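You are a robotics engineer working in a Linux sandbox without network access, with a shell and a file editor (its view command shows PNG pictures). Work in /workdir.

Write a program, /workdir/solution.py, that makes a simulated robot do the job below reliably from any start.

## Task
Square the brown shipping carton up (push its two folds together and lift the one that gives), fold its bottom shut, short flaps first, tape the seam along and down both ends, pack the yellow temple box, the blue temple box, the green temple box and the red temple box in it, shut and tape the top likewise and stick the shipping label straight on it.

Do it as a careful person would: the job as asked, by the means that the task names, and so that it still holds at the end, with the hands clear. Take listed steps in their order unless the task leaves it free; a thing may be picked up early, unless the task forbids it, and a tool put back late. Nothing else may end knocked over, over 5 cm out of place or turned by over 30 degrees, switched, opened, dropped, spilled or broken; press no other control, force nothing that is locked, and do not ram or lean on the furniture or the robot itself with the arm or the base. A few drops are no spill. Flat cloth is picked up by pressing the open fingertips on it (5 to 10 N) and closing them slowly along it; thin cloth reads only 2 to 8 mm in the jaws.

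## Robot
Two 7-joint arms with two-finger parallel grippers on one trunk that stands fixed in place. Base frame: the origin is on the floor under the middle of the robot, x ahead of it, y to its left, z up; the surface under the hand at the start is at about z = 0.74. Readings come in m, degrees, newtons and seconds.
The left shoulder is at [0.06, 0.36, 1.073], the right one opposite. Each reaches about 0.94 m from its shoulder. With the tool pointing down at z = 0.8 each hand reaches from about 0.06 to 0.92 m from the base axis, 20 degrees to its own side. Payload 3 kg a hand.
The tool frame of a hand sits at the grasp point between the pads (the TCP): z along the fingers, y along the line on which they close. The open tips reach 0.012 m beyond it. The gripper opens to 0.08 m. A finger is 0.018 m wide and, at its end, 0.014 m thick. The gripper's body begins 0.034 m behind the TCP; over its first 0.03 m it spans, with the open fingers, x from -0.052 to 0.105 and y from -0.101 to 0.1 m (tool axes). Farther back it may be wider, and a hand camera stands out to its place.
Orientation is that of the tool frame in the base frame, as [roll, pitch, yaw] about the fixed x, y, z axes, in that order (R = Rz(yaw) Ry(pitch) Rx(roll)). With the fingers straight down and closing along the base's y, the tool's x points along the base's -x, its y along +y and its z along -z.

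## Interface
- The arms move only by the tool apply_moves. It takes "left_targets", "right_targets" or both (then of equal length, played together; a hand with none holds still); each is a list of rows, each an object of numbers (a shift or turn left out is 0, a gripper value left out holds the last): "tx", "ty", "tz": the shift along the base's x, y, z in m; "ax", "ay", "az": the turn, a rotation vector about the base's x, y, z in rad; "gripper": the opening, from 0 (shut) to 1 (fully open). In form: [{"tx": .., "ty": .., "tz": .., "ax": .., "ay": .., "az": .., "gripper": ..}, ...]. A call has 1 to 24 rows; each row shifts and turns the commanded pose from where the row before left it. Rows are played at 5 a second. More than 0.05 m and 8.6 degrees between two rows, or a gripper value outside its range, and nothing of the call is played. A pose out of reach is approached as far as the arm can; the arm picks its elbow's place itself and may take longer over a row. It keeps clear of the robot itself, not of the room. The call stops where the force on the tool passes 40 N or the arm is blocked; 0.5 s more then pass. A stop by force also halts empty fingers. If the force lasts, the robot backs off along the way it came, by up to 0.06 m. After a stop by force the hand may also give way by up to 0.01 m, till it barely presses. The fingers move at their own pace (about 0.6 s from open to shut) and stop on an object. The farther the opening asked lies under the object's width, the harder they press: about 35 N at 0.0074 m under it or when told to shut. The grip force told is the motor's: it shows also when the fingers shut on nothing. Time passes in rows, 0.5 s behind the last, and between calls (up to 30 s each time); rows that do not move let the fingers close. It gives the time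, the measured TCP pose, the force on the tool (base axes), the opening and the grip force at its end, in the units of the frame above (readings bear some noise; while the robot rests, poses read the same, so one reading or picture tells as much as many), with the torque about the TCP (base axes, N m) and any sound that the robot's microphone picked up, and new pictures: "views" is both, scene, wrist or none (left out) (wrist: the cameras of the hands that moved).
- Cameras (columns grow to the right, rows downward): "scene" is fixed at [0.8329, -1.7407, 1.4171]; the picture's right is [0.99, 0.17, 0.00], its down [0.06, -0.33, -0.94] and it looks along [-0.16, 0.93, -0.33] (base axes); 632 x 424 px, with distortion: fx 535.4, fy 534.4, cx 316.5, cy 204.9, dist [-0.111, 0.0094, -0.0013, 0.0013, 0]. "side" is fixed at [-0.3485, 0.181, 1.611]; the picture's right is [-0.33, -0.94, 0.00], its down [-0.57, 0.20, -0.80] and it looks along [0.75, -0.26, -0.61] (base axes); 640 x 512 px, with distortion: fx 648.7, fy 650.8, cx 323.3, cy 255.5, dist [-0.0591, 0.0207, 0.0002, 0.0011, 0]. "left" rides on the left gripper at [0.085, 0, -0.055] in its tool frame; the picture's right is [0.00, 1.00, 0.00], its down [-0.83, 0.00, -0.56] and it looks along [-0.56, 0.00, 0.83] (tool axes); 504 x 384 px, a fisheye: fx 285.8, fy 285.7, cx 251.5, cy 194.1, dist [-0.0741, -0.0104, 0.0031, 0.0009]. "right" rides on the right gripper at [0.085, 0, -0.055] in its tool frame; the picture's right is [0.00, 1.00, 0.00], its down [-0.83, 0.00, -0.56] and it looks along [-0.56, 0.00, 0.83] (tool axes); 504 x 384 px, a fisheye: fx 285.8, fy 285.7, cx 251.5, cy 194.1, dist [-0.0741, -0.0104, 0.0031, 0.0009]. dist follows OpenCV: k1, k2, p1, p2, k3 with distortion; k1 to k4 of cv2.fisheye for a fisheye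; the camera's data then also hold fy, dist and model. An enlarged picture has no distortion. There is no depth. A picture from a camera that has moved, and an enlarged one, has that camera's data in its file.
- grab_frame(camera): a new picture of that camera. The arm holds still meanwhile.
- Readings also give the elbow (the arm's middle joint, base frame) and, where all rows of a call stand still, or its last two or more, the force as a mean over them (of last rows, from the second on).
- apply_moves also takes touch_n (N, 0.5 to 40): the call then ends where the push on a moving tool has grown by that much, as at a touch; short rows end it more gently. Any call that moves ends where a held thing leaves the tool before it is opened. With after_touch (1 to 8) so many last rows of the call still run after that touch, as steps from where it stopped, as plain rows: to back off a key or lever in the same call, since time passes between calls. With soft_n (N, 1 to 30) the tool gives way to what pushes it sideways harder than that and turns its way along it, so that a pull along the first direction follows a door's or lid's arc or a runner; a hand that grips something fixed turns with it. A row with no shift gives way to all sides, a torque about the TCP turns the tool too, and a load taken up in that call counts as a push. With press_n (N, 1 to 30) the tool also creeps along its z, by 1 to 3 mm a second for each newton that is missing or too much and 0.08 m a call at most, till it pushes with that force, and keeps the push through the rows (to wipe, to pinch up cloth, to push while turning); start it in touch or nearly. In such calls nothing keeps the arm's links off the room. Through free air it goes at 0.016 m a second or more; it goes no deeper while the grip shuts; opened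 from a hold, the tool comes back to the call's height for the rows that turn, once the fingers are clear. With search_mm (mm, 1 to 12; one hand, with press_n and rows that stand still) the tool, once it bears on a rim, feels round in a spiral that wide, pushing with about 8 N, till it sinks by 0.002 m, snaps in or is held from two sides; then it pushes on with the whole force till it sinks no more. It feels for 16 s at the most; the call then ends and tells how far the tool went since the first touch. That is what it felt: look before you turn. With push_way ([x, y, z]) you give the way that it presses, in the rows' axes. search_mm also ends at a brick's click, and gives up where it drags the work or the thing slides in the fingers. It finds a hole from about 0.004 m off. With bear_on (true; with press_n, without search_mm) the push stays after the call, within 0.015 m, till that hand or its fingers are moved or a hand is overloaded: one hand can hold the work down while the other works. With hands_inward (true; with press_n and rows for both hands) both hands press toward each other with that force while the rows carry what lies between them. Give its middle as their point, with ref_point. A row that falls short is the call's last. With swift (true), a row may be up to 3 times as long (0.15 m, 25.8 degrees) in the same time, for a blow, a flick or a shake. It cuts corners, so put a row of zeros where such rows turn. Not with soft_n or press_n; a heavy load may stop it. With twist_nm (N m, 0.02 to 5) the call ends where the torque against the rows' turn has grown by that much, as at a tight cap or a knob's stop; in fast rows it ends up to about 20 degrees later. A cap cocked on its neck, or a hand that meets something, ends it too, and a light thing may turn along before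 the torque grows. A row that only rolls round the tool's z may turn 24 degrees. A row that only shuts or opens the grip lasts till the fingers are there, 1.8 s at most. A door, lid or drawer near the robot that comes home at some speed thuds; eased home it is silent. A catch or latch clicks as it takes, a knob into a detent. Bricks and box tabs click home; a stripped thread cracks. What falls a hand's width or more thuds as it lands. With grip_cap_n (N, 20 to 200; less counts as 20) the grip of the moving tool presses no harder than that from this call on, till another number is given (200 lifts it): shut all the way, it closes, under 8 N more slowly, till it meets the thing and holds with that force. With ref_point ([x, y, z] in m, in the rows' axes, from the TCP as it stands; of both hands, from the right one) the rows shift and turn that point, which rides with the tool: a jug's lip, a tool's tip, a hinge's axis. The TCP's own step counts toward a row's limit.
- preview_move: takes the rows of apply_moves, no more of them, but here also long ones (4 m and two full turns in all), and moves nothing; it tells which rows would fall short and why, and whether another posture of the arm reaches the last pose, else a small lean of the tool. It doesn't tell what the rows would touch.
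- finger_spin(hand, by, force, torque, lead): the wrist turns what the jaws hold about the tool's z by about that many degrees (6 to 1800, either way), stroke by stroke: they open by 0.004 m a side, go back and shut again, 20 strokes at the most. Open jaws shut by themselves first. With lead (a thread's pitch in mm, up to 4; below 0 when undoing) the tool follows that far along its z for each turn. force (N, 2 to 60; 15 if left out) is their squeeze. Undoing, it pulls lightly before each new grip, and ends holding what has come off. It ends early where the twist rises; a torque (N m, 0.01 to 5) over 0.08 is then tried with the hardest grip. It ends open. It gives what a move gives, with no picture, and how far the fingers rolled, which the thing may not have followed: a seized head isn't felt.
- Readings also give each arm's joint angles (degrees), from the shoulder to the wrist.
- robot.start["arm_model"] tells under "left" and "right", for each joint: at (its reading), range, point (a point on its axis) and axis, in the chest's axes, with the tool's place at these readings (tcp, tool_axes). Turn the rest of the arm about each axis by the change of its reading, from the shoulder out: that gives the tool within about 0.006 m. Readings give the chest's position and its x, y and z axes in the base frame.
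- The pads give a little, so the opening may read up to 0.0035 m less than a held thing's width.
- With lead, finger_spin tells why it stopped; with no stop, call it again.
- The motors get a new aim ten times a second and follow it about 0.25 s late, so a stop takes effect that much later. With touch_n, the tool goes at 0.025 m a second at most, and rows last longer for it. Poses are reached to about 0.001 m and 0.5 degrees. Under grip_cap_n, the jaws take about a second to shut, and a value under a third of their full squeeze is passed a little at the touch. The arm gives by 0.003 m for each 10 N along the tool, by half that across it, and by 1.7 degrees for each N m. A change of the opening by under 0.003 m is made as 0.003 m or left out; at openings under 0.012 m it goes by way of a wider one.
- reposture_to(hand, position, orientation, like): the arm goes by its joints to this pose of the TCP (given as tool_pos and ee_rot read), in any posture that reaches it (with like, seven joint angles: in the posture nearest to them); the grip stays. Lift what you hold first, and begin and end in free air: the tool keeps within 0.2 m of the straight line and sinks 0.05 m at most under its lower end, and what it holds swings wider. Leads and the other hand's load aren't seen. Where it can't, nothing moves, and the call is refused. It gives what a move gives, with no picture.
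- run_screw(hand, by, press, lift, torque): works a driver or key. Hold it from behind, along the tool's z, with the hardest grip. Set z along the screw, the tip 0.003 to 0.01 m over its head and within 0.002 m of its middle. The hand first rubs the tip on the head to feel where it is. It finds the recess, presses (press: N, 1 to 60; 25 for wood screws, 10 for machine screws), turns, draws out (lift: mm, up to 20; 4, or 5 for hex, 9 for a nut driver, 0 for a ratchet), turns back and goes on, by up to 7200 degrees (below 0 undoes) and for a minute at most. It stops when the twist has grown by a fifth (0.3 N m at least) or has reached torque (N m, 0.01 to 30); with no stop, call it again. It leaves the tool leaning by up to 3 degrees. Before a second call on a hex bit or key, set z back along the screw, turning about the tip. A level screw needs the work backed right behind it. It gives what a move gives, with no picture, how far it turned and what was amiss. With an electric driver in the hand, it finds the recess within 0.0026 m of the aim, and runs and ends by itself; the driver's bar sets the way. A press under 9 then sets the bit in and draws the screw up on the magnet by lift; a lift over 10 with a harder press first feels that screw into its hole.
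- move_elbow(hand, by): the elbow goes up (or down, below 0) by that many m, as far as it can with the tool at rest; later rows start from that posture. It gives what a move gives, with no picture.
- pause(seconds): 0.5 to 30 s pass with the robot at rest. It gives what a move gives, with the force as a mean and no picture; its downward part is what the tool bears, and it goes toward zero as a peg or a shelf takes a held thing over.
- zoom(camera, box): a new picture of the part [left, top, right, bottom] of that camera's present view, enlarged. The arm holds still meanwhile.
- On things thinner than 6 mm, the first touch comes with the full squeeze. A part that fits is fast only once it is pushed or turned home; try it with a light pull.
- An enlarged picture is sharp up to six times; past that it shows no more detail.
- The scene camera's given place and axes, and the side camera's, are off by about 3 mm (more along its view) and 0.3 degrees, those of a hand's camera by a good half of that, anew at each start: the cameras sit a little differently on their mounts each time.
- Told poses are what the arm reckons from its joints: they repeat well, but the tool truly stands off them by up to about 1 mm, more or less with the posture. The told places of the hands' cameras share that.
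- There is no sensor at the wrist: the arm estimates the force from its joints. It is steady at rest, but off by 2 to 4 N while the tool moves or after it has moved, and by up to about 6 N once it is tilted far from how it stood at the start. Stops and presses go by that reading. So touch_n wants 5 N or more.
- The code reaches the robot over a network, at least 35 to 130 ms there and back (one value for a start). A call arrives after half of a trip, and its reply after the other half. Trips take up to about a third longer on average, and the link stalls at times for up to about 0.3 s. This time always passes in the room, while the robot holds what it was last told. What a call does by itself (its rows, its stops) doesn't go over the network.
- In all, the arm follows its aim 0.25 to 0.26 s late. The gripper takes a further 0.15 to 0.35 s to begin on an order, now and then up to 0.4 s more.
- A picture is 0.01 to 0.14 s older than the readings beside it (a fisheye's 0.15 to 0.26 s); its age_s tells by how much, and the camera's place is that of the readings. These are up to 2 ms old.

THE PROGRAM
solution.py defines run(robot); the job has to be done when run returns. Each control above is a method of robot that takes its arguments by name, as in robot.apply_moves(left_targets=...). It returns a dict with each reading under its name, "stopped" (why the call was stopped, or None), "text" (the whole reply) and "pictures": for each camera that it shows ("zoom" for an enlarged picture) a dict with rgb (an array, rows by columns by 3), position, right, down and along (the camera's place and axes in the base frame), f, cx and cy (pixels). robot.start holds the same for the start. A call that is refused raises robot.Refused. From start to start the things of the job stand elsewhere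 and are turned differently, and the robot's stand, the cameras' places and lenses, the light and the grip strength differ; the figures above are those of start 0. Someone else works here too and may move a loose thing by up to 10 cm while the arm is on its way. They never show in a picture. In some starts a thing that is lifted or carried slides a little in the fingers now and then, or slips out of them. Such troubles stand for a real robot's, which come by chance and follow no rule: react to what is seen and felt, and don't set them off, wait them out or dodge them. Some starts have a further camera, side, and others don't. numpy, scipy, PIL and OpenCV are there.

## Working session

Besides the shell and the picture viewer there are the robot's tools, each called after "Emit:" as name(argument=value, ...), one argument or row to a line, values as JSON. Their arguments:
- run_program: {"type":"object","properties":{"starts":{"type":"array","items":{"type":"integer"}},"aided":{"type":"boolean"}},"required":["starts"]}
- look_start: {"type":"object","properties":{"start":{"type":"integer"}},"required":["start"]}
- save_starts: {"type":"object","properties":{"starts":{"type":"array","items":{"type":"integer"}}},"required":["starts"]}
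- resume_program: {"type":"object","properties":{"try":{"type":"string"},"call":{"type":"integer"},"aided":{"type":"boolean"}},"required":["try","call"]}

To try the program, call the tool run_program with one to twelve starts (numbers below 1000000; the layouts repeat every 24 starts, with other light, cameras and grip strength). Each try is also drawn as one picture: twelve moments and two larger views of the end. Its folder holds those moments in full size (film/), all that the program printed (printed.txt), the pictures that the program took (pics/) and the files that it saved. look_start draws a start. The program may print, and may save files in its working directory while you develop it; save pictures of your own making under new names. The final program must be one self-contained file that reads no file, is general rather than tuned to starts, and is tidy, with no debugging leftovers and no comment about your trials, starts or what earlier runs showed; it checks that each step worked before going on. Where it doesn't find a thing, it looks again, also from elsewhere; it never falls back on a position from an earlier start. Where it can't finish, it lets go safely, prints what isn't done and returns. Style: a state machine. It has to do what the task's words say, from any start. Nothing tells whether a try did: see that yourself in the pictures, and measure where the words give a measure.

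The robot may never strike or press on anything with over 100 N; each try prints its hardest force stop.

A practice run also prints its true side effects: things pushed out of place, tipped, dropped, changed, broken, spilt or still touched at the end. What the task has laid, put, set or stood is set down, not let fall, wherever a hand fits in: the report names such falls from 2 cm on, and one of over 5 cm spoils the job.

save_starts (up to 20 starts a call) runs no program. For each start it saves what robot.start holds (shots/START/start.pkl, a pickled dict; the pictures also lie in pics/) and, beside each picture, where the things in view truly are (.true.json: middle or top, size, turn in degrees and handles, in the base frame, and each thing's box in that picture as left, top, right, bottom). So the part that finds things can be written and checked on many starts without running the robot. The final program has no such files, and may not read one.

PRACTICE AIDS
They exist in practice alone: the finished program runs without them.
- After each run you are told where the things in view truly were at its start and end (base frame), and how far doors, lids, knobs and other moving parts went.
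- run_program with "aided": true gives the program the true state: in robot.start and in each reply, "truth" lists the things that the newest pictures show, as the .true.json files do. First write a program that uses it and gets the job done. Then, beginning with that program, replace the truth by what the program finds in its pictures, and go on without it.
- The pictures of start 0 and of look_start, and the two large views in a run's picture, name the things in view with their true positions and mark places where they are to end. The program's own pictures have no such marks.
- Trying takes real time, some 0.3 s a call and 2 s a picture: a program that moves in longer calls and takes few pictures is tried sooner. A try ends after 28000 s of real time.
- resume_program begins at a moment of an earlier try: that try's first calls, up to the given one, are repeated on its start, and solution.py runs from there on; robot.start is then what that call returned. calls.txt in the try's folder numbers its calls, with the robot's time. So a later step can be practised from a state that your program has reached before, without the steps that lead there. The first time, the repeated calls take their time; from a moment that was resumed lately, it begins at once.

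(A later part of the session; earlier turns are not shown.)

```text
truly, at the start (base frame, m): brown shipping carton middle [0.645, -0.168, 0.742], turned -45.0 degrees; yellow temple box middle [0.457, -0.094, 0.757], turned 47.0 degrees; brown shipping carton inside top [0.613, -0.2, 0.828], turned -45.0 degrees; blue temple box middle [0.395, -0.018, 0.757], turned 134.0 degrees; green temple box middle [0.572, -0.018, 0.757], turned 57.0 degrees; red temple box middle [0.47, 0.049, 0.757], turned -51.0 degrees; shipping label middle [0.634, 0.139, 0.815], turned -45.0 degrees; label feeder middle [0.653, 0.158, 0.777], turned -45.0 degrees; brown shipping carton back bottom flap middle [0.699, -0.355, 0.752], turned to 0.0 degrees (shut 90.0, open 0.0); brown shipping carton front bottom flap middle [0.578, -0.235, 0.742], turned to 0.0 degrees (shut 90.0, open 0.0); brown shipping carton left bottom flap middle [0.556, -0.207, 0.749], turned to 0.0 degrees (shut 90.0, open 0.0); brown shipping carton right bottom flap middle [0.726, -0.377, 0.745], turned to -0.0 degrees (shut 90.0, open 0.0); brown shipping carton back wall middle [0.765, -0.289, 0.752], turned to 178.0 degrees (shut 90.0, open 0.0); brown shipping carton left top flap middle [0.684, -0.08, 0.749], turned to 0.0 degrees (shut 90.0, open 0.0); brown shipping carton left wall middle [0.62, -0.144, 0.749], turned to 2.0 degrees (shut 90.0, open 0.0); brown shipping carton right wall middle [0.79, -0.314, 0.745], turned to 2.0 degrees (shut 90.0, open 0.0)
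truly, at the end (base frame, m): brown shipping carton middle [0.697, -0.179, 0.792], turned -60.0 degrees; yellow temple box middle [0.583, -0.137, 0.764], turned -146.0 degrees; brown shipping carton inside top [0.622, -0.222, 0.748], turned -60.0 degrees; blue temple box middle [0.676, -0.301, 0.764], turned 26.0 degrees; green temple box middle [0.608, -0.17, 0.764], turned 34.0 degrees; red temple box middle [0.646, -0.233, 0.762], turned -148.0 degrees; shipping label middle [0.669, -0.217, 0.845], turned 30.0 degrees; brown shipping carton back top flap middle [0.588, -0.25, 0.843], turned to 90.0 degrees (shut 90.0, open 0.0); brown shipping carton right top flap middle [0.662, -0.294, 0.839], turned to 89.8 degrees (shut 90.0, open 0.0); brown shipping carton back wall middle [0.55, -0.271, 0.792], turned to 92.3 degrees (shut 90.0, open 0.0); brown shipping carton right wall middle [0.685, -0.331, 0.792], turned to 87.7 degrees (shut 90.0, open 0.0); brown shipping carton front top flap middle [0.66, -0.2, 0.843], turned to 90.1 degrees (shut 90.0, open 0.0)
truly, parts that move: brown shipping carton back bottom flap turns from 90 (shut) to 0 (open) degrees: 0 at the start, -5.3 to 90.3 on the way, 90 at the end; brown shipping carton front bottom flap turns from 90 (shut) to 0 (open) degrees: 0 at the start, -1.4 to 90.3 on the way, 90 at the end; brown shipping carton left bottom flap turns from 90 (shut) to 0 (open) degrees: 0 at the start, -0.2 to 127.9 on the way, 89.7 at the end; brown shipping carton right bottom flap turns from 90 (shut) to 0 (open) degrees: -0 at the start, -0 to 129.5 on the way, 89.7 at the end; brown shipping carton back wall turns from 90 (shut) to 0 (open) degrees: 178 at the start, 48.5 to 178 on the way, 92.3 at the end; brown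 shipping carton left top flap turns from 90 (shut) to 0 (open) degrees: 0 at the start, -1 to 131.5 on the way, 89.8 at the end; brown shipping carton left wall turns from 90 (shut) to 0 (open) degrees: 2 at the start, 2 to 131.5 on the way, 87.7 at the end; brown shipping carton right wall turns from 90 (shut) to 0 (open) degrees: 2 at the start, 2 to 131.5 on the way, 87.7 at the end
210 TROUBLE pick_box the yellow box is not in the jaws ['pick_box:1683', 'require:777']
320 TROUBLE place_box stopped in row 5 (right hand): the held thing left the tool; the commanded pose is now the measured one ['place_box:1786', 'swing_to:1607']
543 end None real=1432 [] {'take_gun': 3, 'pick_box': 7, 'shift_box': 1}

start 190: the program ran to its end; ended at 1055 s after 499 calls; force stops 0; side effects: none; picture: runs/105_start190/film.png
truly, at the start (base frame, m): brown shipping carton middle [0.603, -0.212, 0.742], turned -47.0 degrees; yellow temple box middle [0.454, -0.101, 0.757], turned 38.0 degrees; brown shipping carton inside top [0.571, -0.242, 0.828], turned -47.0 degrees; blue temple box middle [0.399, -0.018, 0.757], turned 40.0 degrees; green temple box middle [0.547, 0.002, 0.757], turned -154.0 degrees; red temple box middle [0.52, 0.086, 0.757], turned -131.0 degrees; shipping label middle [0.638, 0.157, 0.815], turned -31.0 degrees; brown shipping carton front bottom flap middle [0.535, -0.276, 0.742], turned to 0.0 degrees (shut 90.0, open 0.0); brown shipping carton left bottom flap middle [0.514, -0.248, 0.749], turned to 0.0 degrees (shut 90.0, open 0.0); brown shipping carton back bottom flap middle [0.652, -0.4, 0.752], turned to 0.0 degrees (shut 90.0, open 0.0); brown shipping carton left wall middle [0.579, -0.186, 0.749], turned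 to 2.0 degrees (shut 90.0, open 0.0); brown shipping carton back wall middle [0.72, -0.335, 0.752], turned to 178.0 degrees (shut 90.0, open 0.0); brown shipping carton right bottom flap middle [0.679, -0.422, 0.745], turned to -0.0 degrees (shut 90.0, open 0.0); label feeder middle [0.651, 0.179, 0.777], turned -31.0 degrees; brown shipping carton right wall middle [0.744, -0.361, 0.745], turned to 2.0 degrees (shut 90.0, open 0.0); brown shipping carton left top flap middle [0.644, -0.124, 0.749], turned to 0.0 degrees (shut 90.0, open 0.0)
truly, at the end (base frame, m): brown shipping carton middle [0.693, -0.185, 0.792], turned -59.0 degrees; yellow temple box middle [0.576, -0.143, 0.764], turned 33.0 degrees; brown shipping carton inside top [0.618, -0.229, 0.748], turned -59.0 degrees; blue temple box middle [0.676, -0.303, 0.764], turned 25.0 degrees; green temple box middle [0.602, -0.176, 0.764], turned -147.0 degrees; red temple box middle [0.64, -0.232, 0.76], turned 30.0 degrees; shipping label middle [0.667, -0.225, 0.845], turned 31.0 degrees; brown shipping carton back top flap middle [0.584, -0.257, 0.843], turned to 90.0 degrees (shut 90.0, open 0.0); brown shipping carton right top flap middle [0.659, -0.3, 0.839], turned to 89.9 degrees (shut 90.0, open 0.0); brown shipping carton back wall middle [0.547, -0.279, 0.792], turned to 92.3 degrees (shut 90.0, open 0.0); brown shipping carton right wall middle [0.683, -0.336, 0.792], turned to 87.7 degrees (shut 90.0, open 0.0); brown shipping carton front top flap middle [0.656, -0.207, 0.843], turned to 90.1 degrees (shut 90.0, open 0.0); brown shipping carton left top flap middle [0.581, -0.164, 0.839], turned to 89.9 degrees (shut 90.0, open 0.0)
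truly, parts that move: brown shipping carton front bottom flap turns from 90 (shut) to 0 (open) degrees: 0 at the start, -1.5 to 90.3 on the way, 90 at the end; brown shipping carton left bottom flap turns from 90 (shut) to 0 (open) degrees: 0 at the start, 0 to 129 on the way, 89.7 at the end; brown shipping carton back bottom flap turns from 90 (shut) to 0 (open) degrees: 0 at the start, -5.2 to 90.3 on the way, 90 at the end; brown shipping carton left wall turns from 90 (shut) to 0 (open) degrees: 2 at the start, 2 to 131.5 on the way, 87.7 at the end; brown shipping carton back wall turns from 90 (shut) to 0 (open) degrees: 178 at the start, 48.5 to 178 on the way, 92.3 at the end; brown shipping carton right bottom flap turns from 90 (shut) to 0 (open) degrees: -0 at the start, -0 to 130.1 on the way, 89.7 at the end; brown shipping carton right wall turns from 90 (shut) to 0 (open) degrees: 2 at the start, 2 to 131.5 on the way, 87.7 at the end; brown shipping carton left top flap turns from 90 (shut) to 0 (open) degrees: 0 at the start, -1 to 131.4 on the way, 89.9 at the end
499 end None real=1314 [] {'take_gun': 3, 'pick_box': 4}

start 191: the program ran to its end; ended at 1111 s after 545 calls; force stops 0; side effects: none; picture: runs/105_start191/film.png
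truly, at the start (base frame, m): brown shipping carton middle [0.563, -0.256, 0.742], turned -31.0 degrees; yellow temple box middle [0.42, -0.161, 0.757], turned 46.0 degrees; brown shipping carton inside top [0.54, -0.294, 0.828], turned -31.0 degrees; blue temple box middle [0.345, -0.053, 0.757], turned 41.0 degrees; green temple box middle [0.529, -0.051, 0.757], turned 49.0 degrees; red temple box middle [0.47, 0.061, 0.757], turned -21.0 degrees; shipping label middle [0.571, 0.098, 0.815], turned -47.0 degrees; brown shipping carton left bottom flap middle [0.487, -0.315, 0.749], turned to 0.0 degrees (shut 90.0, open 0.0); brown shipping carton front bottom flap middle [0.515, -0.336, 0.742], turned to 0.0 degrees (shut 90.0, open 0.0); brown shipping carton left wall middle [0.533, -0.238, 0.749], turned to 2.0 degrees (shut 90.0, open 0.0); label feeder middle [0.59, 0.116, 0.777], turned -47.0 degrees; brown shipping carton left top flap middle [0.58, -0.161, 0.749], turned to 0.0 degrees (shut 90.0, open 0.0); brown shipping carton front top flap middle [0.612, -0.176, 0.742], turned to 0.0 degrees (shut 90.0, open 0.0); brown shipping carton back bottom flap middle [0.66, -0.425, 0.752], turned to 0.0 degrees (shut 90.0, open 0.0); brown shipping carton back wall middle [0.709, -0.344, 0.752], turned to 178.0 degrees (shut 90.0, open 0.0); brown shipping carton right bottom flap middle [0.692, -0.439, 0.745], turned to -0.0 degrees (shut 90.0, open 0.0)
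truly, at the end (base frame, m): brown shipping carton middle [0.659, -0.216, 0.792], turned -59.0 degrees; yellow temple box middle [0.549, -0.175, 0.764], turned 35.0 degrees; brown shipping carton inside top [0.585, -0.261, 0.748], turned -59.0 degrees; blue temple box middle [0.65, -0.338, 0.764], turned 31.0 degrees; green temple box middle [0.627, -0.3, 0.764], turned -152.0 degrees; red temple box middle [0.59, -0.24, 0.762], turned 33.0 degrees; shipping label middle [0.634, -0.258, 0.845], turned 31.0 degrees; brown shipping carton right top flap middle [0.626, -0.332, 0.839], turned to 89.9 degrees (shut 90.0, open 0.0); brown shipping carton back top flap middle [0.551, -0.289, 0.843], turned to 90.0 degrees (shut 90.0, open 0.0); brown shipping carton back wall middle [0.514, -0.311, 0.792], turned to 91.9 degrees (shut 90.0, open 0.0); brown shipping carton right wall middle [0.65, -0.368, 0.792], turned to 88.1 degrees (shut 90.0, open 0.0); brown shipping carton front top flap middle [0.622, -0.239, 0.843], turned to 90.2 degrees (shut 90.0, open 0.0); brown shipping carton left top flap middle [0.547, -0.196, 0.839], turned to 89.9 degrees (shut 90.0, open 0.0); brown shipping carton right bottom flap middle [0.626, -0.332, 0.745], turned to 89.7 degrees (shut 90.0, open 0.0); brown shipping carton back bottom flap middle [0.551, -0.289, 0.742], turned to 90.0 degrees (shut 90.0, open 0.0)
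truly, parts that move: brown shipping carton left bottom flap turns from 90 (shut) to 0 (open) degrees: 0 at the start, -0.7 to 130.5 on the way, 89.7 at the end; brown shipping carton front bottom flap turns from 90 (shut) to 0 (open) degrees: 0 at the start, -1.5 to 90.3 on the way, 90 at the end; brown shipping carton left wall turns from 90 (shut) to 0 (open) degrees: 2 at the start, 2 to 133.1 on the way, 88.1 at the end; brown shipping carton left top flap turns from 90 (shut) to 0 (open) degrees: 0 at the start, -0.2 to 132.9 on the way, 89.9 at the end; brown shipping carton front top flap turns from 90 (shut) to 0 (open) degrees: 0 at the start, -3.7 to 90.4 on the way, 90.2 at the end; brown shipping carton back bottom flap turns from 90 (shut) to 0 (open) degrees: 0 at the start, -5.2 to 90.4 on the way, 90 at the end; brown shipping carton back wall turns from 90 (shut) to 0 (open) degrees: 178 at the start, 46.9 to 178 on the way, 91.9 at the end; brown shipping carton right bottom flap turns from 90 (shut) to 0 (open) degrees: -0 at the start, -0.4 to 131.4 on the way, 89.7 at the end
240 TROUBLE place_box stopped in row 3 (right hand): the held thing left the tool; the commanded pose is now the measured one ['place_box:1785', 'move:710']
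323 TROUBLE pick_box the red box is not in the jaws ['pick_box:1683', 'require:777']
545 end None real=1402 [] {'take_gun': 3, 'pick_box': 7, 'shift_box': 1}

start 198: the program ran to its end; ended at 1601 s after 744 calls; force stops 0; side effects: none; picture: runs/105_start198/film.png
truly, at the start (base frame, m): brown shipping carton middle [0.661, -0.262, 0.742], turned -45.0 degrees; yellow temple box middle [0.541, -0.151, 0.757], turned 47.0 degrees; brown shipping carton inside top [0.629, -0.294, 0.828], turned -45.0 degrees; blue temple box middle [0.46, -0.143, 0.757], turned -134.0 degrees; green temple box middle [0.645, -0.045, 0.757], turned 23.0 degrees; red temple box middle [0.536, 0.006, 0.757], turned 40.0 degrees; shipping label middle [0.689, 0.113, 0.815], turned -43.0 degrees; brown shipping carton left bottom flap middle [0.572, -0.3, 0.749], turned to 0.0 degrees (shut 90.0, open 0.0); brown shipping carton front bottom flap middle [0.594, -0.328, 0.742], turned to 0.0 degrees (shut 90.0, open 0.0); brown shipping carton left wall middle [0.637, -0.237, 0.749], turned to 2.0 degrees (shut 90.0, open 0.0); brown shipping carton back bottom flap middle [0.714, -0.449, 0.752], turned to 0.0 degrees (shut 90.0, open 0.0); label feeder middle [0.706, 0.133, 0.777], turned -43.0 degrees; brown shipping carton left top flap middle [0.701, -0.174, 0.749], turned to 0.0 degrees (shut 90.0, open 0.0); brown shipping carton back wall middle [0.78, -0.383, 0.752], turned to 178.0 degrees (shut 90.0, open 0.0); brown shipping carton right bottom flap middle [0.741, -0.471, 0.745], turned to -0.0 degrees (shut 90.0, open 0.0); brown shipping carton front top flap middle [0.728, -0.196, 0.742], turned to 0.0 degrees (shut 90.0, open 0.0)
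truly, at the end (base frame, m): brown shipping carton middle [0.693, -0.18, 0.792], turned -58.0 degrees; yellow temple box middle [0.581, -0.137, 0.764], turned 35.0 degrees; brown shipping carton inside top [0.619, -0.225, 0.748], turned -58.0 degrees; blue temple box middle [0.685, -0.301, 0.764], turned -149.0 degrees; green temple box middle [0.603, -0.173, 0.764], turned 35.0 degrees; red temple box middle [0.643, -0.234, 0.762], turned 34.0 degrees; shipping label middle [0.668, -0.221, 0.845], turned 32.0 degrees; brown shipping carton back top flap middle [0.586, -0.253, 0.843], turned to 89.8 degrees (shut 90.0, open 0.0); brown shipping carton right top flap middle [0.661, -0.296, 0.839], turned to 89.8 degrees (shut 90.0, open 0.0); brown shipping carton back wall middle [0.549, -0.276, 0.792], turned to 92.3 degrees (shut 90.0, open 0.0); brown shipping carton right wall middle [0.685, -0.332, 0.792], turned to 87.7 degrees (shut 90.0, open 0.0); brown shipping carton front top flap middle [0.656, -0.202, 0.843], turned to 90.1 degrees (shut 90.0, open 0.0); brown shipping carton left top flap middle [0.581, -0.16, 0.839], turned to 89.8 degrees (shut 90.0, open 0.0)
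truly, parts that move: brown shipping carton left bottom flap turns from 90 (shut) to 0 (open) degrees: 0 at the start, -0.2 to 131 on the way, 89.7 at the end; brown shipping carton front bottom flap turns from 90 (shut) to 0 (open) degrees: 0 at the start, -1.4 to 90.3 on the way, 90 at the end; brown shipping carton left wall turns from 90 (shut) to 0 (open) degrees: 2 at the start, 2 to 132.1 on the way, 87.7 at the end; brown shipping carton back bottom flap turns from 90 (shut) to 0 (open) degrees: 0 at the start, -5 to 90.3 on the way, 90 at the end; brown shipping carton left top flap turns from 90 (shut) to 0 (open) degrees: 0 at the start, -0.5 to 131.5 on the way, 89.8 at the end; brown shipping carton back wall turns from 90 (shut) to 0 (open) degrees: 178 at the start, 47.9 to 178 on the way, 92.3 at the end; brown shipping carton right bottom flap turns from 90 (shut) to 0 (open) degrees: -0 at the start, -0.2 to 132.8 on the way, 89.7 at the end; brown shipping carton front top flap turns from 90 (shut) to 0 (open) degrees: 0 at the start, -1.7 to 90.4 on the way, 90.1 at the end
173 TROUBLE tape_left_end the tape gun sits badly in the jaws ['tape_left_end:1402', 'sr:2239']
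651 TROUBLE press_label the label does not lie on the carton ['press_label:1969', 'ssl:2219']
684 TROUBLE press_label the label does not lie on the carton ['press_label:1969', 'ssl:2219']
703 TROUBLE press_label the label does not lie on the carton ['press_label:1956', 'ssl:2219']
722 TROUBLE press_label the label does not lie on the carton ['press_label:1956', 'ssl:2219']
741 TROUBLE press_label the label does not lie on the carton ['press_label:1956', 'ssl:2219']
744 end None real=1826 ['stick the label on straight'] {'take_gun': 6, 'pick_box': 5, 'shift_box': 1}
```

```bash
cd /workdir && grep -v "bear\|free\| lay " runs/105_start198/out.txt | cut -c1-170 | sed -n '12,50p;100,175p'; ls runs/105_start198/fit_6[2-9]* runs/105_start198/fit_7*; grep -n "def label_sights" -A22 src/30_vision.py
```

```text
70 fold_long_flaps t=157 real=195
  84 see d[-2 -1] y-53.7 sh87 fl[90 90 90 90] s0.68
84 find_gun_home t=190 real=229
  86 gun y54 moved[-7 1 0] slack-153 s0.91 
86 take_gun t=195 real=237
86 shift_gun t=195 real=237
  86-93 tow 2 from[924 -610 802] to[903 -642 802] slack-18
  97 gun y52 moved[3 -38 0] slack-140 s0.90 
97 take_gun t=220 real=275
97 shift_gun t=220 real=275
  97-104 tow 4 from[949 -472 809] to[883 -448 809] slack-15
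  108 gun y49 moved[-60 -67 0] slack-66 s0.84 
108 take_gun t=244 real=301
108 shift_gun t=244 real=301
  114 gun y21 moved[-94 -67 0] slack18 s0.80 
114 take_gun t=256 real=315
  120 inhand d[0 0 0] piv-0.0 s0.51 w21.9 grip21 
120 bring_gun t=267 real=331
124 tape_right_end t=278 real=347
  127 inhand d[1 0 0] piv0.0 s0.58 w21.9 grip21 
138 tape_seam t=299 real=380
167 tape_left_end t=350 real=442
  173 inhand d[1 0 0] piv0.0 s0.12 w21.9 grip21 
173 TROUBLE tape_left_end the tape gun sits badly in the jaws ['tape_left_end:1402', 'sr:2239']
  173   l[-72 68 205] F[1 -1 13] w0 e11 r[-327 4 244] F[-4 -0 6] w22 e3
173 recover_taping t=362 real=463
176 return_gun t=368 real=469
182 lay_gun_down t=385 real=485
  183 inhand d[-0 0 0] piv-0.0 s0.41 w21.9 grip21 
188 look_again_for_gun t=394 real=495
  193 see d[-3 -4] y-54.7 sh87 fl[83 90 86 90] s0.88
  198 gun y20 moved[-93 -69 0] slack19 s0.80 
198 take_gun t=416 real=524
  204 inhand d[1 0 0] piv0.0 s0.49 w21.9 grip21 
204 bring_gun t=428 real=548
208 tape_right_end t=439 real=563
  211 inhand d[0 -0 0] piv-0.0 s0.57 w21.9 grip21 
220 tape_seam t=458 real=590
253 tape_left_end t=513 real=657
  419 inside y[-126 -78] b[72 116] g[-78 -33] | true 
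419 pick_box t=860 real=1046
  421 boxes r
  423 boxes r
427 place_box t=874 real=1058
  430 held c[8 0 6] tilt7 s0.80 w42 
  430 see d[1 -1] y-78.8 sh92 fl[-0 -1 0 -1] s0.85
437 check_packing t=900 real=1082
  439 see d[0 0] y-78.9 sh92 fl[-0 -1 -0 -1] s0.78
  439 inside y[-126 -77] b[72 115] g[-79 -33] r[-7 39] | true 
439 bring_back t=902 real=1086
  442 see d[0 -1] y-79.3 sh92 fl[-0 -1 -0 -1] s0.79
  460 see d[2 -0] y-59.5 sh92 fl[0 -1 -0 -1] s0.75
460 fold_short_flaps t=940 real=1127
  472 see d[1 -0] y-59.5 sh92 fl[0 73 -1 -1] s0.76
  482 see d[-1 -0] y-59.6 sh92 fl[0 73 -1 73] s0.75
482 fold_long_flaps t=993 real=1188
  496 see d[-0 0] y-58.4 sh92 fl[90 90 90 90] s0.96
496 find_gun_home t=1026 real=1233
  498 gun y28 moved[-96 -68 0] slack10 s0.82 
498 take_gun t=1031 real=1241
  504 inhand d[-0 -0 -0] piv-0.0 s0.51 w21.9 grip21 
504 bring_gun t=1043 real=1263
508 tape_right_end t=1053 real=1283
  511 inhand d[1 0 0] piv0.0 s0.55 w21.9 grip21 
519 tape_seam t=1070 real=1318
552 tape_left_end t=1124 real=1415
  558 inhand d[2 0 -4] piv3.9 s0.56 w21.9 grip21 
569 return_gun t=1154 real=1451
575 lay_gun_down t=1169 real=1465
  576 inhand d[0 0 0] piv-0.0 s0.44 w21.9 grip21 
581 check_tape t=1179 real=1476
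  586 see d[2 2] y-58.2 sh91 fl[90 90 90 90] s0.91
  586 bare 0
586 tidy_gun t=1191 real=1488
  588 gun y21 moved[-93 -67 0] slack18 s0.80 
  594 gun y50 moved[-57 -65 0] slack-72 s0.90 
  594-601 tow 4 from[888 -449 809] to[952 -445 809] slack46
  603 gun y49 moved[-17 -20 0] slack-122 s0.89 
603 take_label t=1231 real=1514
  607 see d[-1 -1] y-58.4 sh92 fl[90 90 90 90] s0.88
623 lay_label t=1268 real=1546
634 press_label t=1298 real=1595
  637 see d[1 3] y-58.3 sh92 fl[90 90 90 90] s0.81
  637 stuck [20 45] 0.1 s0.55 
  651 see d[-1 -0] y-58.3 sh92 fl[90 90 90 90] s0.77
651 TROUBLE press_label the label does not lie on the carton ['press_label:1969', 'ssl:2219']
  651   l[-586 -18 400] F[-0 -2 0] w0 e0 r[-25 43 328] F[2 -2 -1] w0 e0
651 recover_labelling t=1352 real=1638
657 lay_label t=1364 real=1645
667 press_label t=1392 real=1663
  670 see d[-0 0] y-58.5 sh92 fl[90 90 90 90] s0.75
  670 stuck [20 45] 0.6 s0.52 
  684 see d[0 -1] y-57.9 sh92 fl[90 90 90 90] s0.80
684 TROUBLE press_label the label does not lie on the carton ['press_label:1969', 'ssl:2219']
  684   l[-586 -14 400] F[-0 -1 1] w0 e0 r[-26 44 327] F[2 -3 -1] w0 e1
684 recover_labelling t=1447 real=1713
690 lay_label t=1459 real=1722
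700 press_label t=1487 real=1744
  703 see d[-0 1] y-58.5 sh92 fl[90 90 90 90] s0.78
703 TROUBLE press_label the label does not lie on the carton ['press_label:1956', 'ssl:2219']
  703   l[-585 -21 400] F[-1 -0 0] w0 e1 r[-25 41 328] F[1 -1 -1] w0 e1
703 recover_labelling t=1496 real=1752
709 lay_label t=1508 real=1760
719 press_label t=1536 real=1779
  722 see d[0 -1] y-58.1 sh92 fl[89 90 90 90] s0.77
722 TROUBLE press_label the label does not lie on the carton ['press_label:1956', 'ssl:2219']
  722   l[-586 -16 400] F[0 -0 1] w0 e0 r[-26 43 328] F[3 -3 -1] w0 e0
722 recover_labelling t=1545 real=1787
728 lay_label t=1558 real=1795
738 press_label t=1586 real=1816
  741 see d[-0 1] y-58.6 sh92 fl[90 90 90 90] s0.76
741 TROUBLE press_label the label does not lie on the carton ['press_label:1956', 'ssl:2219']
  741   l[-585 -21 400] F[-0 0 -1] w0 e1 r[-26 42 328] F[2 -2 1] w0 e1
741 give_up t=1595 real=1823
744 end None real=1826 ['stick the label on straight'] {'take_gun': 6, 'pick_box': 5, 'shift_box': 1}
runs/105_start198/fit_626_181.jpg
runs/105_start198/fit_637_182.jpg
runs/105_start198/fit_637_183.jpg
runs/105_start198/fit_651_184.jpg
runs/105_start198/fit_651_185.jpg
runs/105_start198/fit_660_186.jpg
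runs/105_start198/fit_670_187.jpg
runs/105_start198/fit_670_188.jpg
runs/105_start198/fit_684_189.jpg
runs/105_start198/fit_684_190.jpg
runs/105_start198/fit_693_191.jpg
runs/105_start198/fit_703_192.jpg
runs/105_start198/fit_703_193.jpg
runs/105_start198/fit_712_194.jpg
runs/105_start198/fit_722_195.jpg
runs/105_start198/fit_722_196.jpg
runs/105_start198/fit_731_197.jpg
runs/105_start198/fit_741_198.jpg
runs/105_start198/fit_741_199.jpg
233:def label_sights(shot, carton):
234-    """Before the carton's top, the label is what has no colour."""
235-    top = carton.pose.at(0, 0, carton.top)
236-    view = View(shot, top(0, 0, 0.02), 0.16)
237-    view.shown &= view.outline([top((CORNERS - 0.5) * (LONG, SHORT, 0))]) > 0
238-    return [(view, -np.maximum(view.evidence("brown"), view.evidence("orange")))]
239-
240-
241-def bare_length(shots, carton):
242-    """How much of the tape's way over the carton shows no tape, which is more saturated than the board."""
243-    y, way = np.meshgrid(np.arange(-0.06, 0.061, 0.002), np.arange(-0.155, 0.156, 0.01))
244-    points = carton.pose(np.dstack([np.clip(way, -END, END), y, carton.top - np.maximum(np.abs(way) - END, 0)]))
245-    taped = np.zeros(len(way), bool)
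246-    for shot in shots:
247-        patch = Patch(shot, points)
248-        middle, sides = (np.median(patch.saturation[:, part], axis=1) for part in (np.abs(y[0]) < 0.013, np.abs(y[0]) > 0.037))
249-        facing = (np.abs(way[:, 0]) < END) | (way[:, 0] * carton.pose.local(shot.pose.p)[0] > 0)
250-        taped |= facing & (middle > sides + 0.15)
251-    return 0.01 * np.sum(~taped)
252-
253-
254-def find_box(shot, colour, near, reach, postures=BOX_POSTURES):
255-    """The box of this colour on the table, as a block, on whichever face it rests. The search
```

```bash
cd /workdir && sed -n 1,232p src/30_vision.py; ls runs/105_start198/pics | grep -E "^(17[0-9]|65[0-9]|637)_.*png"
```

```text
# ---------------------------------------------------------------- vision

FINGER_ROW, BODY_ROW = 252, 360    # the hand's own fingers and its body show below these rows

# A colour is a range of hues and a saturation, in logarithmic chroma against the robot's white.
COLOURS = {"brown": (36, 70, 0.40), "yellow": (71, 100, 0.90), "green": (130, 175, 0.62),
           "blue": (195, 240, 0.58), "red": (-2, 22, 0.85), "orange": (22, 74, 1.02)}
# In the carton the walls tint the light, so there a colour is told by its chroma against the board's.
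TINTS = {"board": (0, 0), "sticker": (-0.17, -0.25),
         "yellow": (0.06, 0.62), "blue": (-0.52, -0.62), "green": (-0.62, 0), "red": (0.56, -0.23)}


def white_of(picture):
    """The colour of the hand's white body, which fills the bottom of its camera's picture."""
    return np.median(picture["rgb"][-12:-2, 200:300].reshape(-1, 3), axis=0)


class Shot:
    """A picture of a hand camera, with the solids that may hide things in it."""

    def __init__(self, picture, white, hiding=(), last_row=FINGER_ROW):
        self.picture, self.white, self.hiding, self.last_row = picture, white, list(hiding), last_row
        self.pose = Pose(picture["position"], np.column_stack([picture[k] for k in ("right", "down", "along")]))

    def colours_at(self, points):
        """The picture at a grid of points in space, and where it shows them."""
        cam, c = self.picture, self.pose.local(points)
        radius = np.hypot(c[..., 0], c[..., 1]) + 1e-12
        angle = np.arctan2(radius, c[..., 2])
        scale = angle * np.polyval([*cam["dist"][::-1], 1], angle ** 2) / radius
        u = (cam["cx"] + cam["f"] * scale * c[..., 0]).astype(np.float32)
        v = (cam["cy"] + cam["fy"] * scale * c[..., 1]).astype(np.float32)
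        rgb = cv2.GaussianBlur(cam["rgb"].astype(np.float32), (0, 0), 0.7)
        shown = ((u > 1) & (u < rgb.shape[1] - 2) & (v > 1) & (v < self.last_row)
                 & (np.hypot(u - cam["cx"], v - cam["cy"]) < 0.505 * rgb.shape[1]))
        return cv2.remap(rgb, u, v, cv2.INTER_LINEAR), shown


class Patch:
    """Part of a shot, resampled at a grid of points in space."""

    def __init__(self, shot, points):
        self.points = points
        rgb, self.shown = shot.colours_at(points)
        level = np.log((rgb + 4) / (shot.white + 4))
        self.warm, self.yellowish = level[..., 0] - level[..., 1], level[..., 1] - level[..., 2]
        self.hue = np.degrees(np.arctan2(self.yellowish, self.warm))
        self.saturation = np.hypot(self.warm, self.yellowish)
        self.light = (rgb / shot.white).max(axis=-1)

    def evidence(self, colour):
        """From 1 where the colour shows to -1 where it does not; 0 where that can't be told."""
        low, high, full = COLOURS[colour]
        fits = np.abs(wrap(self.hue - (low + high) / 2)) < (high - low) / 2
        weight = np.clip(4 * self.saturation / full - 2, -1, 1)
        weight = np.where(fits, weight * (self.saturation < 1.8 * full), np.where(weight < 0, -1.0, -0.5))
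        return (weight * np.clip(self.light / 0.08 - 1, 0, 1) * self.shown).astype(np.float32)

    def blobs(self, mask):
        """The pixels of each connected part of a mask, largest first."""
        mask = cv2.morphologyEx(mask.astype(np.uint8), cv2.MORPH_OPEN, np.ones((2, 2), np.uint8))
        count, labels, stats, _ = cv2.connectedComponentsWithStats(mask)
        return [labels == i for i in sorted(range(1, count), key=lambda i: -stats[i, cv2.CC_STAT_AREA])[:8]]


class Plan(Patch):
    """A shot laid onto a level plane around a place."""
    CELL = 0.002

    def __init__(self, shot, middle, half):
        steps = np.arange(-half, half, self.CELL)
        x, y = np.meshgrid(steps, steps)
        super().__init__(shot, middle + np.dstack([x, y, 0 * x]))

    def rectangles(self, mask):
        """For each blob: its middle, its long side's bearing, its length and its width."""
        for blob in self.blobs(mask):
            middle, size, angle = cv2.minAreaRect(self.points[blob][:, :2].astype(np.float32))
            yield np.array(middle), angle + 90 * (size[1] > size[0]), max(size), min(size)


class View(Patch):
    """A shot as a pinhole camera would take it that is aimed at a ball in space."""
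    SIZE = 560

    def __init__(self, shot, middle, radius, rim=0.0):
        along = unit(middle - shot.pose.p)
        right = unit(np.cross(shot.pose.R[:, 1], along))
        self.pose = Pose(shot.pose.p, np.column_stack([right, np.cross(along, right), along]))
        self.focal = self.SIZE / 2 / np.tan(np.arcsin(min(radius / np.linalg.norm(middle - shot.pose.p), 0.85)))
        self.enlarged = self.focal / shot.picture["f"]
        self.zoom = shot.picture["f"] / np.linalg.norm(middle - shot.pose.p)      # camera pixels in a metre
        self.blur = max(1.5, rim * self.zoom)      # an outline can't be told within so many of them
        steps = (np.arange(self.SIZE) - self.SIZE / 2) / self.focal
        x, y = np.meshgrid(steps, steps)
        super().__init__(shot, self.pose(np.dstack([x, y, 1 + 0 * x])))
        self.shown &= self.outline(shot.hiding) == 0

    def outline(self, shapes):
        """The mask of convex shapes, each given by its points."""
        mask = np.zeros((self.SIZE, self.SIZE), np.uint8)
        for points in shapes:
            c = self.pose.local(points)
            if c[:, 2].max() > 0.02:
                pixels = c[:, :2] / np.maximum(c[:, 2:], 0.02) * self.focal + self.SIZE / 2
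                cv2.fillConvexPoly(mask, cv2.convexHull(np.round(pixels * 16).astype(np.int32)), 1, shift=4)
        return mask

    def filled(self, weight, shapes):
        """Evidence with the white sticker inside a thing's coloured rim counted as the thing."""
        inside = self.outline(shapes) > 0
        parts = [b & inside for b in self.blobs(weight > 0.3) if (b & inside).sum() > 0.4 * b.sum()]
        if not parts:
            return weight
        core = hull_of(parts)
        paper = np.percentile(self.light[core], 95)
        white = cv2.morphologyEx(((self.light > 0.8 * paper) & (self.saturation < 0.2)).astype(np.uint8),
                                 cv2.MORPH_CLOSE, self.brush(2))
        stickers = [b for b in self.blobs(white) if (b & core).sum() > 0.35 * b.sum() and (b & inside).sum() > 0.97 * b.sum()]
        whole = hull_of(parts + [cv2.dilate(b.astype(np.uint8), self.brush(0.003 * self.zoom)) > 0 for b in stickers])
        return np.where((cv2.erode(whole.astype(np.uint8), self.brush(0.5)) > 0) & self.shown, np.float32(1), weight)

    def brush(self, radius):
        """A disc with a radius in the camera's own pixels."""
        return cv2.getStructuringElement(cv2.MORPH_ELLIPSE, (2 * int(radius * self.enlarged + 0.5) + 1,) * 2)


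def hull_of(masks):
    hull = np.zeros(masks[0].shape, np.uint8)
    cv2.fillConvexPoly(hull, cv2.convexHull(cv2.findNonZero(np.any(masks, axis=0).astype(np.uint8))), 1)
    return hull > 0


def cover(sights, shapes):
    """How much evidence the shapes' outline covers in the sights: pairs of a view and its evidence."""
    masks = [view.outline(shapes) for view, _ in sights]
    return sum(cv2.mean(weight, mask)[0] * cv2.countNonZero(mask) for (_, weight), mask in zip(sights, masks))


def fit(sights, model, guess, spread, pull=0.0, rounds=22):
    """The numbers for which the model's outline covers the most evidence; `pull` holds each number
    to its guess. It also gives how well the outline's two sides agree with the evidence, from -1 to 1."""
    guess, spread = np.array(guess, float), np.array(spread, float)

    def gain(step):
        return cover(sights, model(guess + step * spread)) - np.sum(pull * step ** 2)

    random = np.random.default_rng(0)
    n = len(guess)
    mean, cov, best = np.zeros(n), np.eye(n), (gain(np.zeros(n)), np.zeros(n))
    for _ in range(rounds + 2 * n):
        steps = random.multivariate_normal(mean, cov, 16 + 4 * n)
        gains = np.array([gain(step) for step in steps])
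        elite = steps[np.argsort(-gains)[:len(steps) // 4]]
        cov = 0.5 * cov + 0.5 * (elite - mean).T @ (elite - mean) / len(elite)
        mean = elite.mean(axis=0)
        best = max(best, (gains.max(), elite[0]), key=lambda pair: pair[0])
    numbers = guess + best[1] * spread
    return numbers, agreement(sights, model(numbers))


def agreement(sights, shapes):
    """The lesser of how well a band inside and one outside the outline's blur fit the evidence."""
    inner, outer, pixels = [], [], 0
    for view, weight in sights:
        mask, near, far = view.outline(shapes), view.brush(view.blur), view.brush(view.blur + 3)
        inner.append(weight[(cv2.erode(mask, near) > cv2.erode(mask, far)) & view.shown])
        outer.append(-weight[(cv2.dilate(mask, near) < cv2.dilate(mask, far)) & view.shown])
        pixels += min(len(inner[-1]), len(outer[-1])) / view.enlarged ** 2
    return min(np.concatenate(inner).mean(), np.concatenate(outer).mean()) if pixels > 150 else -1.0


def carton_sights(shots, middle, radius):
    views = [View(shot, middle, radius, BOARD) for shot in shots]      # the board's cut edges are dark
    return [(view, view.evidence("brown")) for view in views]


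def find_flat_carton(shot, near):
    plan = Plan(shot, vec(*near[:2], TABLE_Z + 0.006), 0.6)
    for middle, angle, length, width in plan.rectangles(plan.evidence("brown") > 0.3):
        if length > 0.3 and width > 0.18:
            yaw = bearing(middle) - 45 + wrap(angle - bearing(middle) + 45, 180)
            guess = on_table(*middle, yaw)
            sights = carton_sights([shot], guess.p, 0.3)
            found, score = fit(sights, lambda q: corners_of(lying_carton(on_table(*q), 2)),
                               (*guess(-SHORT / 2, 0, 0)[:2], yaw), (0.02, 0.02, 5))
            if score > 0.45:
                return on_table(*found)
    return None


def find_table(shot, carton):
    """A pose on the table's front edge, before the flat carton, with x along the edge."""
    plan = Plan(shot, carton(0.085, -0.1, 0), 0.4)
    place = carton.local(plan.points)
    plain = plan.shown & (plan.saturation < 0.25) & (plan.light > 0.15)
    tint = cv2.GaussianBlur(plan.warm - plan.yellowish, (0, 0), 1.5)
    beside = plain & (np.abs(place[..., 1]) < 0.05) & (np.abs(np.abs(place[..., 0] - 0.085) - 0.23) < 0.02)
    if not beside.any():
        return None
    weight = np.where(np.abs(tint - np.median(tint[beside])) < 0.08, 1, -1)
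    use = plain & (np.abs(place[..., 0] - 0.085) < 0.33) & (place[..., 1] < 0.05)
    points, weight, best = plan.points[use] - carton.p, weight[use], (0, 0, 0)
    for yaw in carton.yaw + np.arange(-25, 25, 0.5):
        depth = points @ rot(Z, yaw)[:, 1]
        order = np.argsort(-depth)
        total = np.cumsum(weight[order])
        best = max(best, (total.max(), yaw, depth[order[total.argmax()]]))
    count, yaw, depth = best
    return on_table(*carton.p[:2], yaw).at(0, depth, 0) if count > 1500 and depth < -0.05 else None


def find_label(shot, near, reach, height, yaw):
    """The white label at a height over the table, with its x within 90 degrees of yaw."""
    plan = Plan(shot, vec(*near[:2], TABLE_Z + height), reach)
    for level in (0.8, 0.68, 0.92, 0.56):
        white = ((plan.light > level) & (plan.saturation < 0.18) & plan.shown).astype(np.uint8)
        for middle, angle, length, width in plan.rectangles(cv2.morphologyEx(white, cv2.MORPH_CLOSE, np.ones((3, 3)))):
            if abs(length - LABEL[0]) > 0.02 or not -0.012 < width - LABEL[1] < 0.03:
                continue
            guess = on_table(*middle, yaw + wrap(angle - yaw, 180), height)
            view = View(shot, guess.p, 0.11)
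            weight = np.clip((view.light - level) / 0.12, -1, 1)
            weight = (np.where(view.saturation < 0.2, weight, -1) * view.shown).astype(np.float32)
            weight[view.outline([guess((CORNERS - 0.5) * LABEL * 0.85)]) > 0] = 1
            found, score = fit([(view, weight)], lambda q: [on_table(*q, height)((CORNERS - 0.5) * LABEL)],
                               (*middle, guess.yaw), (0.006, 0.006, 4), rounds=14)
            if score > 0.45:
                return on_table(*found, height)
    return None


653_right.png
```

```bash
cd /workdir && ls runs/105_start198/pics | grep png | wc -l; ls runs/105_start198/pics | grep png | tail -12 | tr '\n' ' '; ls runs/105_start198/fit_173*; cat dev/mos.py; cat dev/calls.py
```

```text
107
721_left.png 732_right.png 746_right.png 751_left.png 755_left.png 766_right.png 771_left.png 775_left.png 785_right.png 791_left.png 795_left.png 805_right.png runs/105_start198/fit_173_031.jpg
import sys, cv2, numpy as np
def mos(files, out, cols=3, w=632):
    ims=[]
    for f in files:
        im=cv2.imread(f)
        if im is None: im=np.zeros((100,100,3),np.uint8)
        s=w/im.shape[1]
        im=cv2.resize(im,None,fx=s,fy=s,interpolation=cv2.INTER_AREA if s<1 else cv2.INTER_CUBIC)
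        cv2.putText(im,'/'.join(f.split('/')[-3:]),(3,14),0,0.45,(0,255,255),1)
        ims.append(im)
    h=max(i.shape[0] for i in ims)
    rows=(len(ims)+cols-1)//cols
    M=np.zeros((rows*h,cols*w+2,3),np.uint8)
    for k,i in enumerate(ims):
        M[(k//cols)*h:(k//cols)*h+i.shape[0],(k%cols)*w:(k%cols)*w+i.shape[1]]=i
    cv2.imwrite(out,M)
if __name__=='__main__':
    mos(sys.argv[4:],sys.argv[1],int(sys.argv[2]),int(sys.argv[3]))
import sys,glob,os
d=sys.argv[1]; a,b=int(sys.argv[2]),int(sys.argv[3])
pics=sorted(os.path.basename(f)[:-4] for f in glob.glob(d+'/pics/*.png') if not os.path.basename(f).startswith('000'))
t0=0;k=0;cur=0;o=[]
for l in open(d+'/calls.txt'):
    w=l.split()
    if not w[0].isdigit(): continue
    t=float(w[1]); tag=''
    if w[3]=='grab_frame': tag=pics[k]; cur=int(tag[:3]); k+=1
    if a<=cur<=b: o.append(f"{w[0]}:{tag or ('' if w[3]=='apply_moves' else w[3][:3])}{'' if tag else format(t-t0,'.1f')}")
    t0=t
print(' '.join(o))
```

```bash
cd /workdir && R=runs/105_start198; python3 dev/calls.py $R 170 200 | tr ' ' '\n' | grep right; python3 dev/calls.py $R 680 740 | tr ' ' '\n' | grep _
```

```text
626:686_left
637:697_right
651:712_right
656:717_left
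660:721_left
670:732_right
```

```bash
cd /workdir && R=runs/105_start198; python3 dev/calls.py $R 160 230 | tr ' ' '\n' | grep _; ls $R/pics | grep -E "^(19|20)[0-9]_.*png"
```

```text
173:209_right
183:220_right
192:230_left
209_right.png
```

```bash
cd /workdir && R=runs/105_start198; python3 dev/mos.py /tmp/m.png 3 500 $R/pics/712_right.png $R/fit_651_185.jpg $R/fit_660_186.jpg $R/pics/209_right.png $R/fit_173_031.jpg $R/pics/721_left.png
```

```text
(no output)
```

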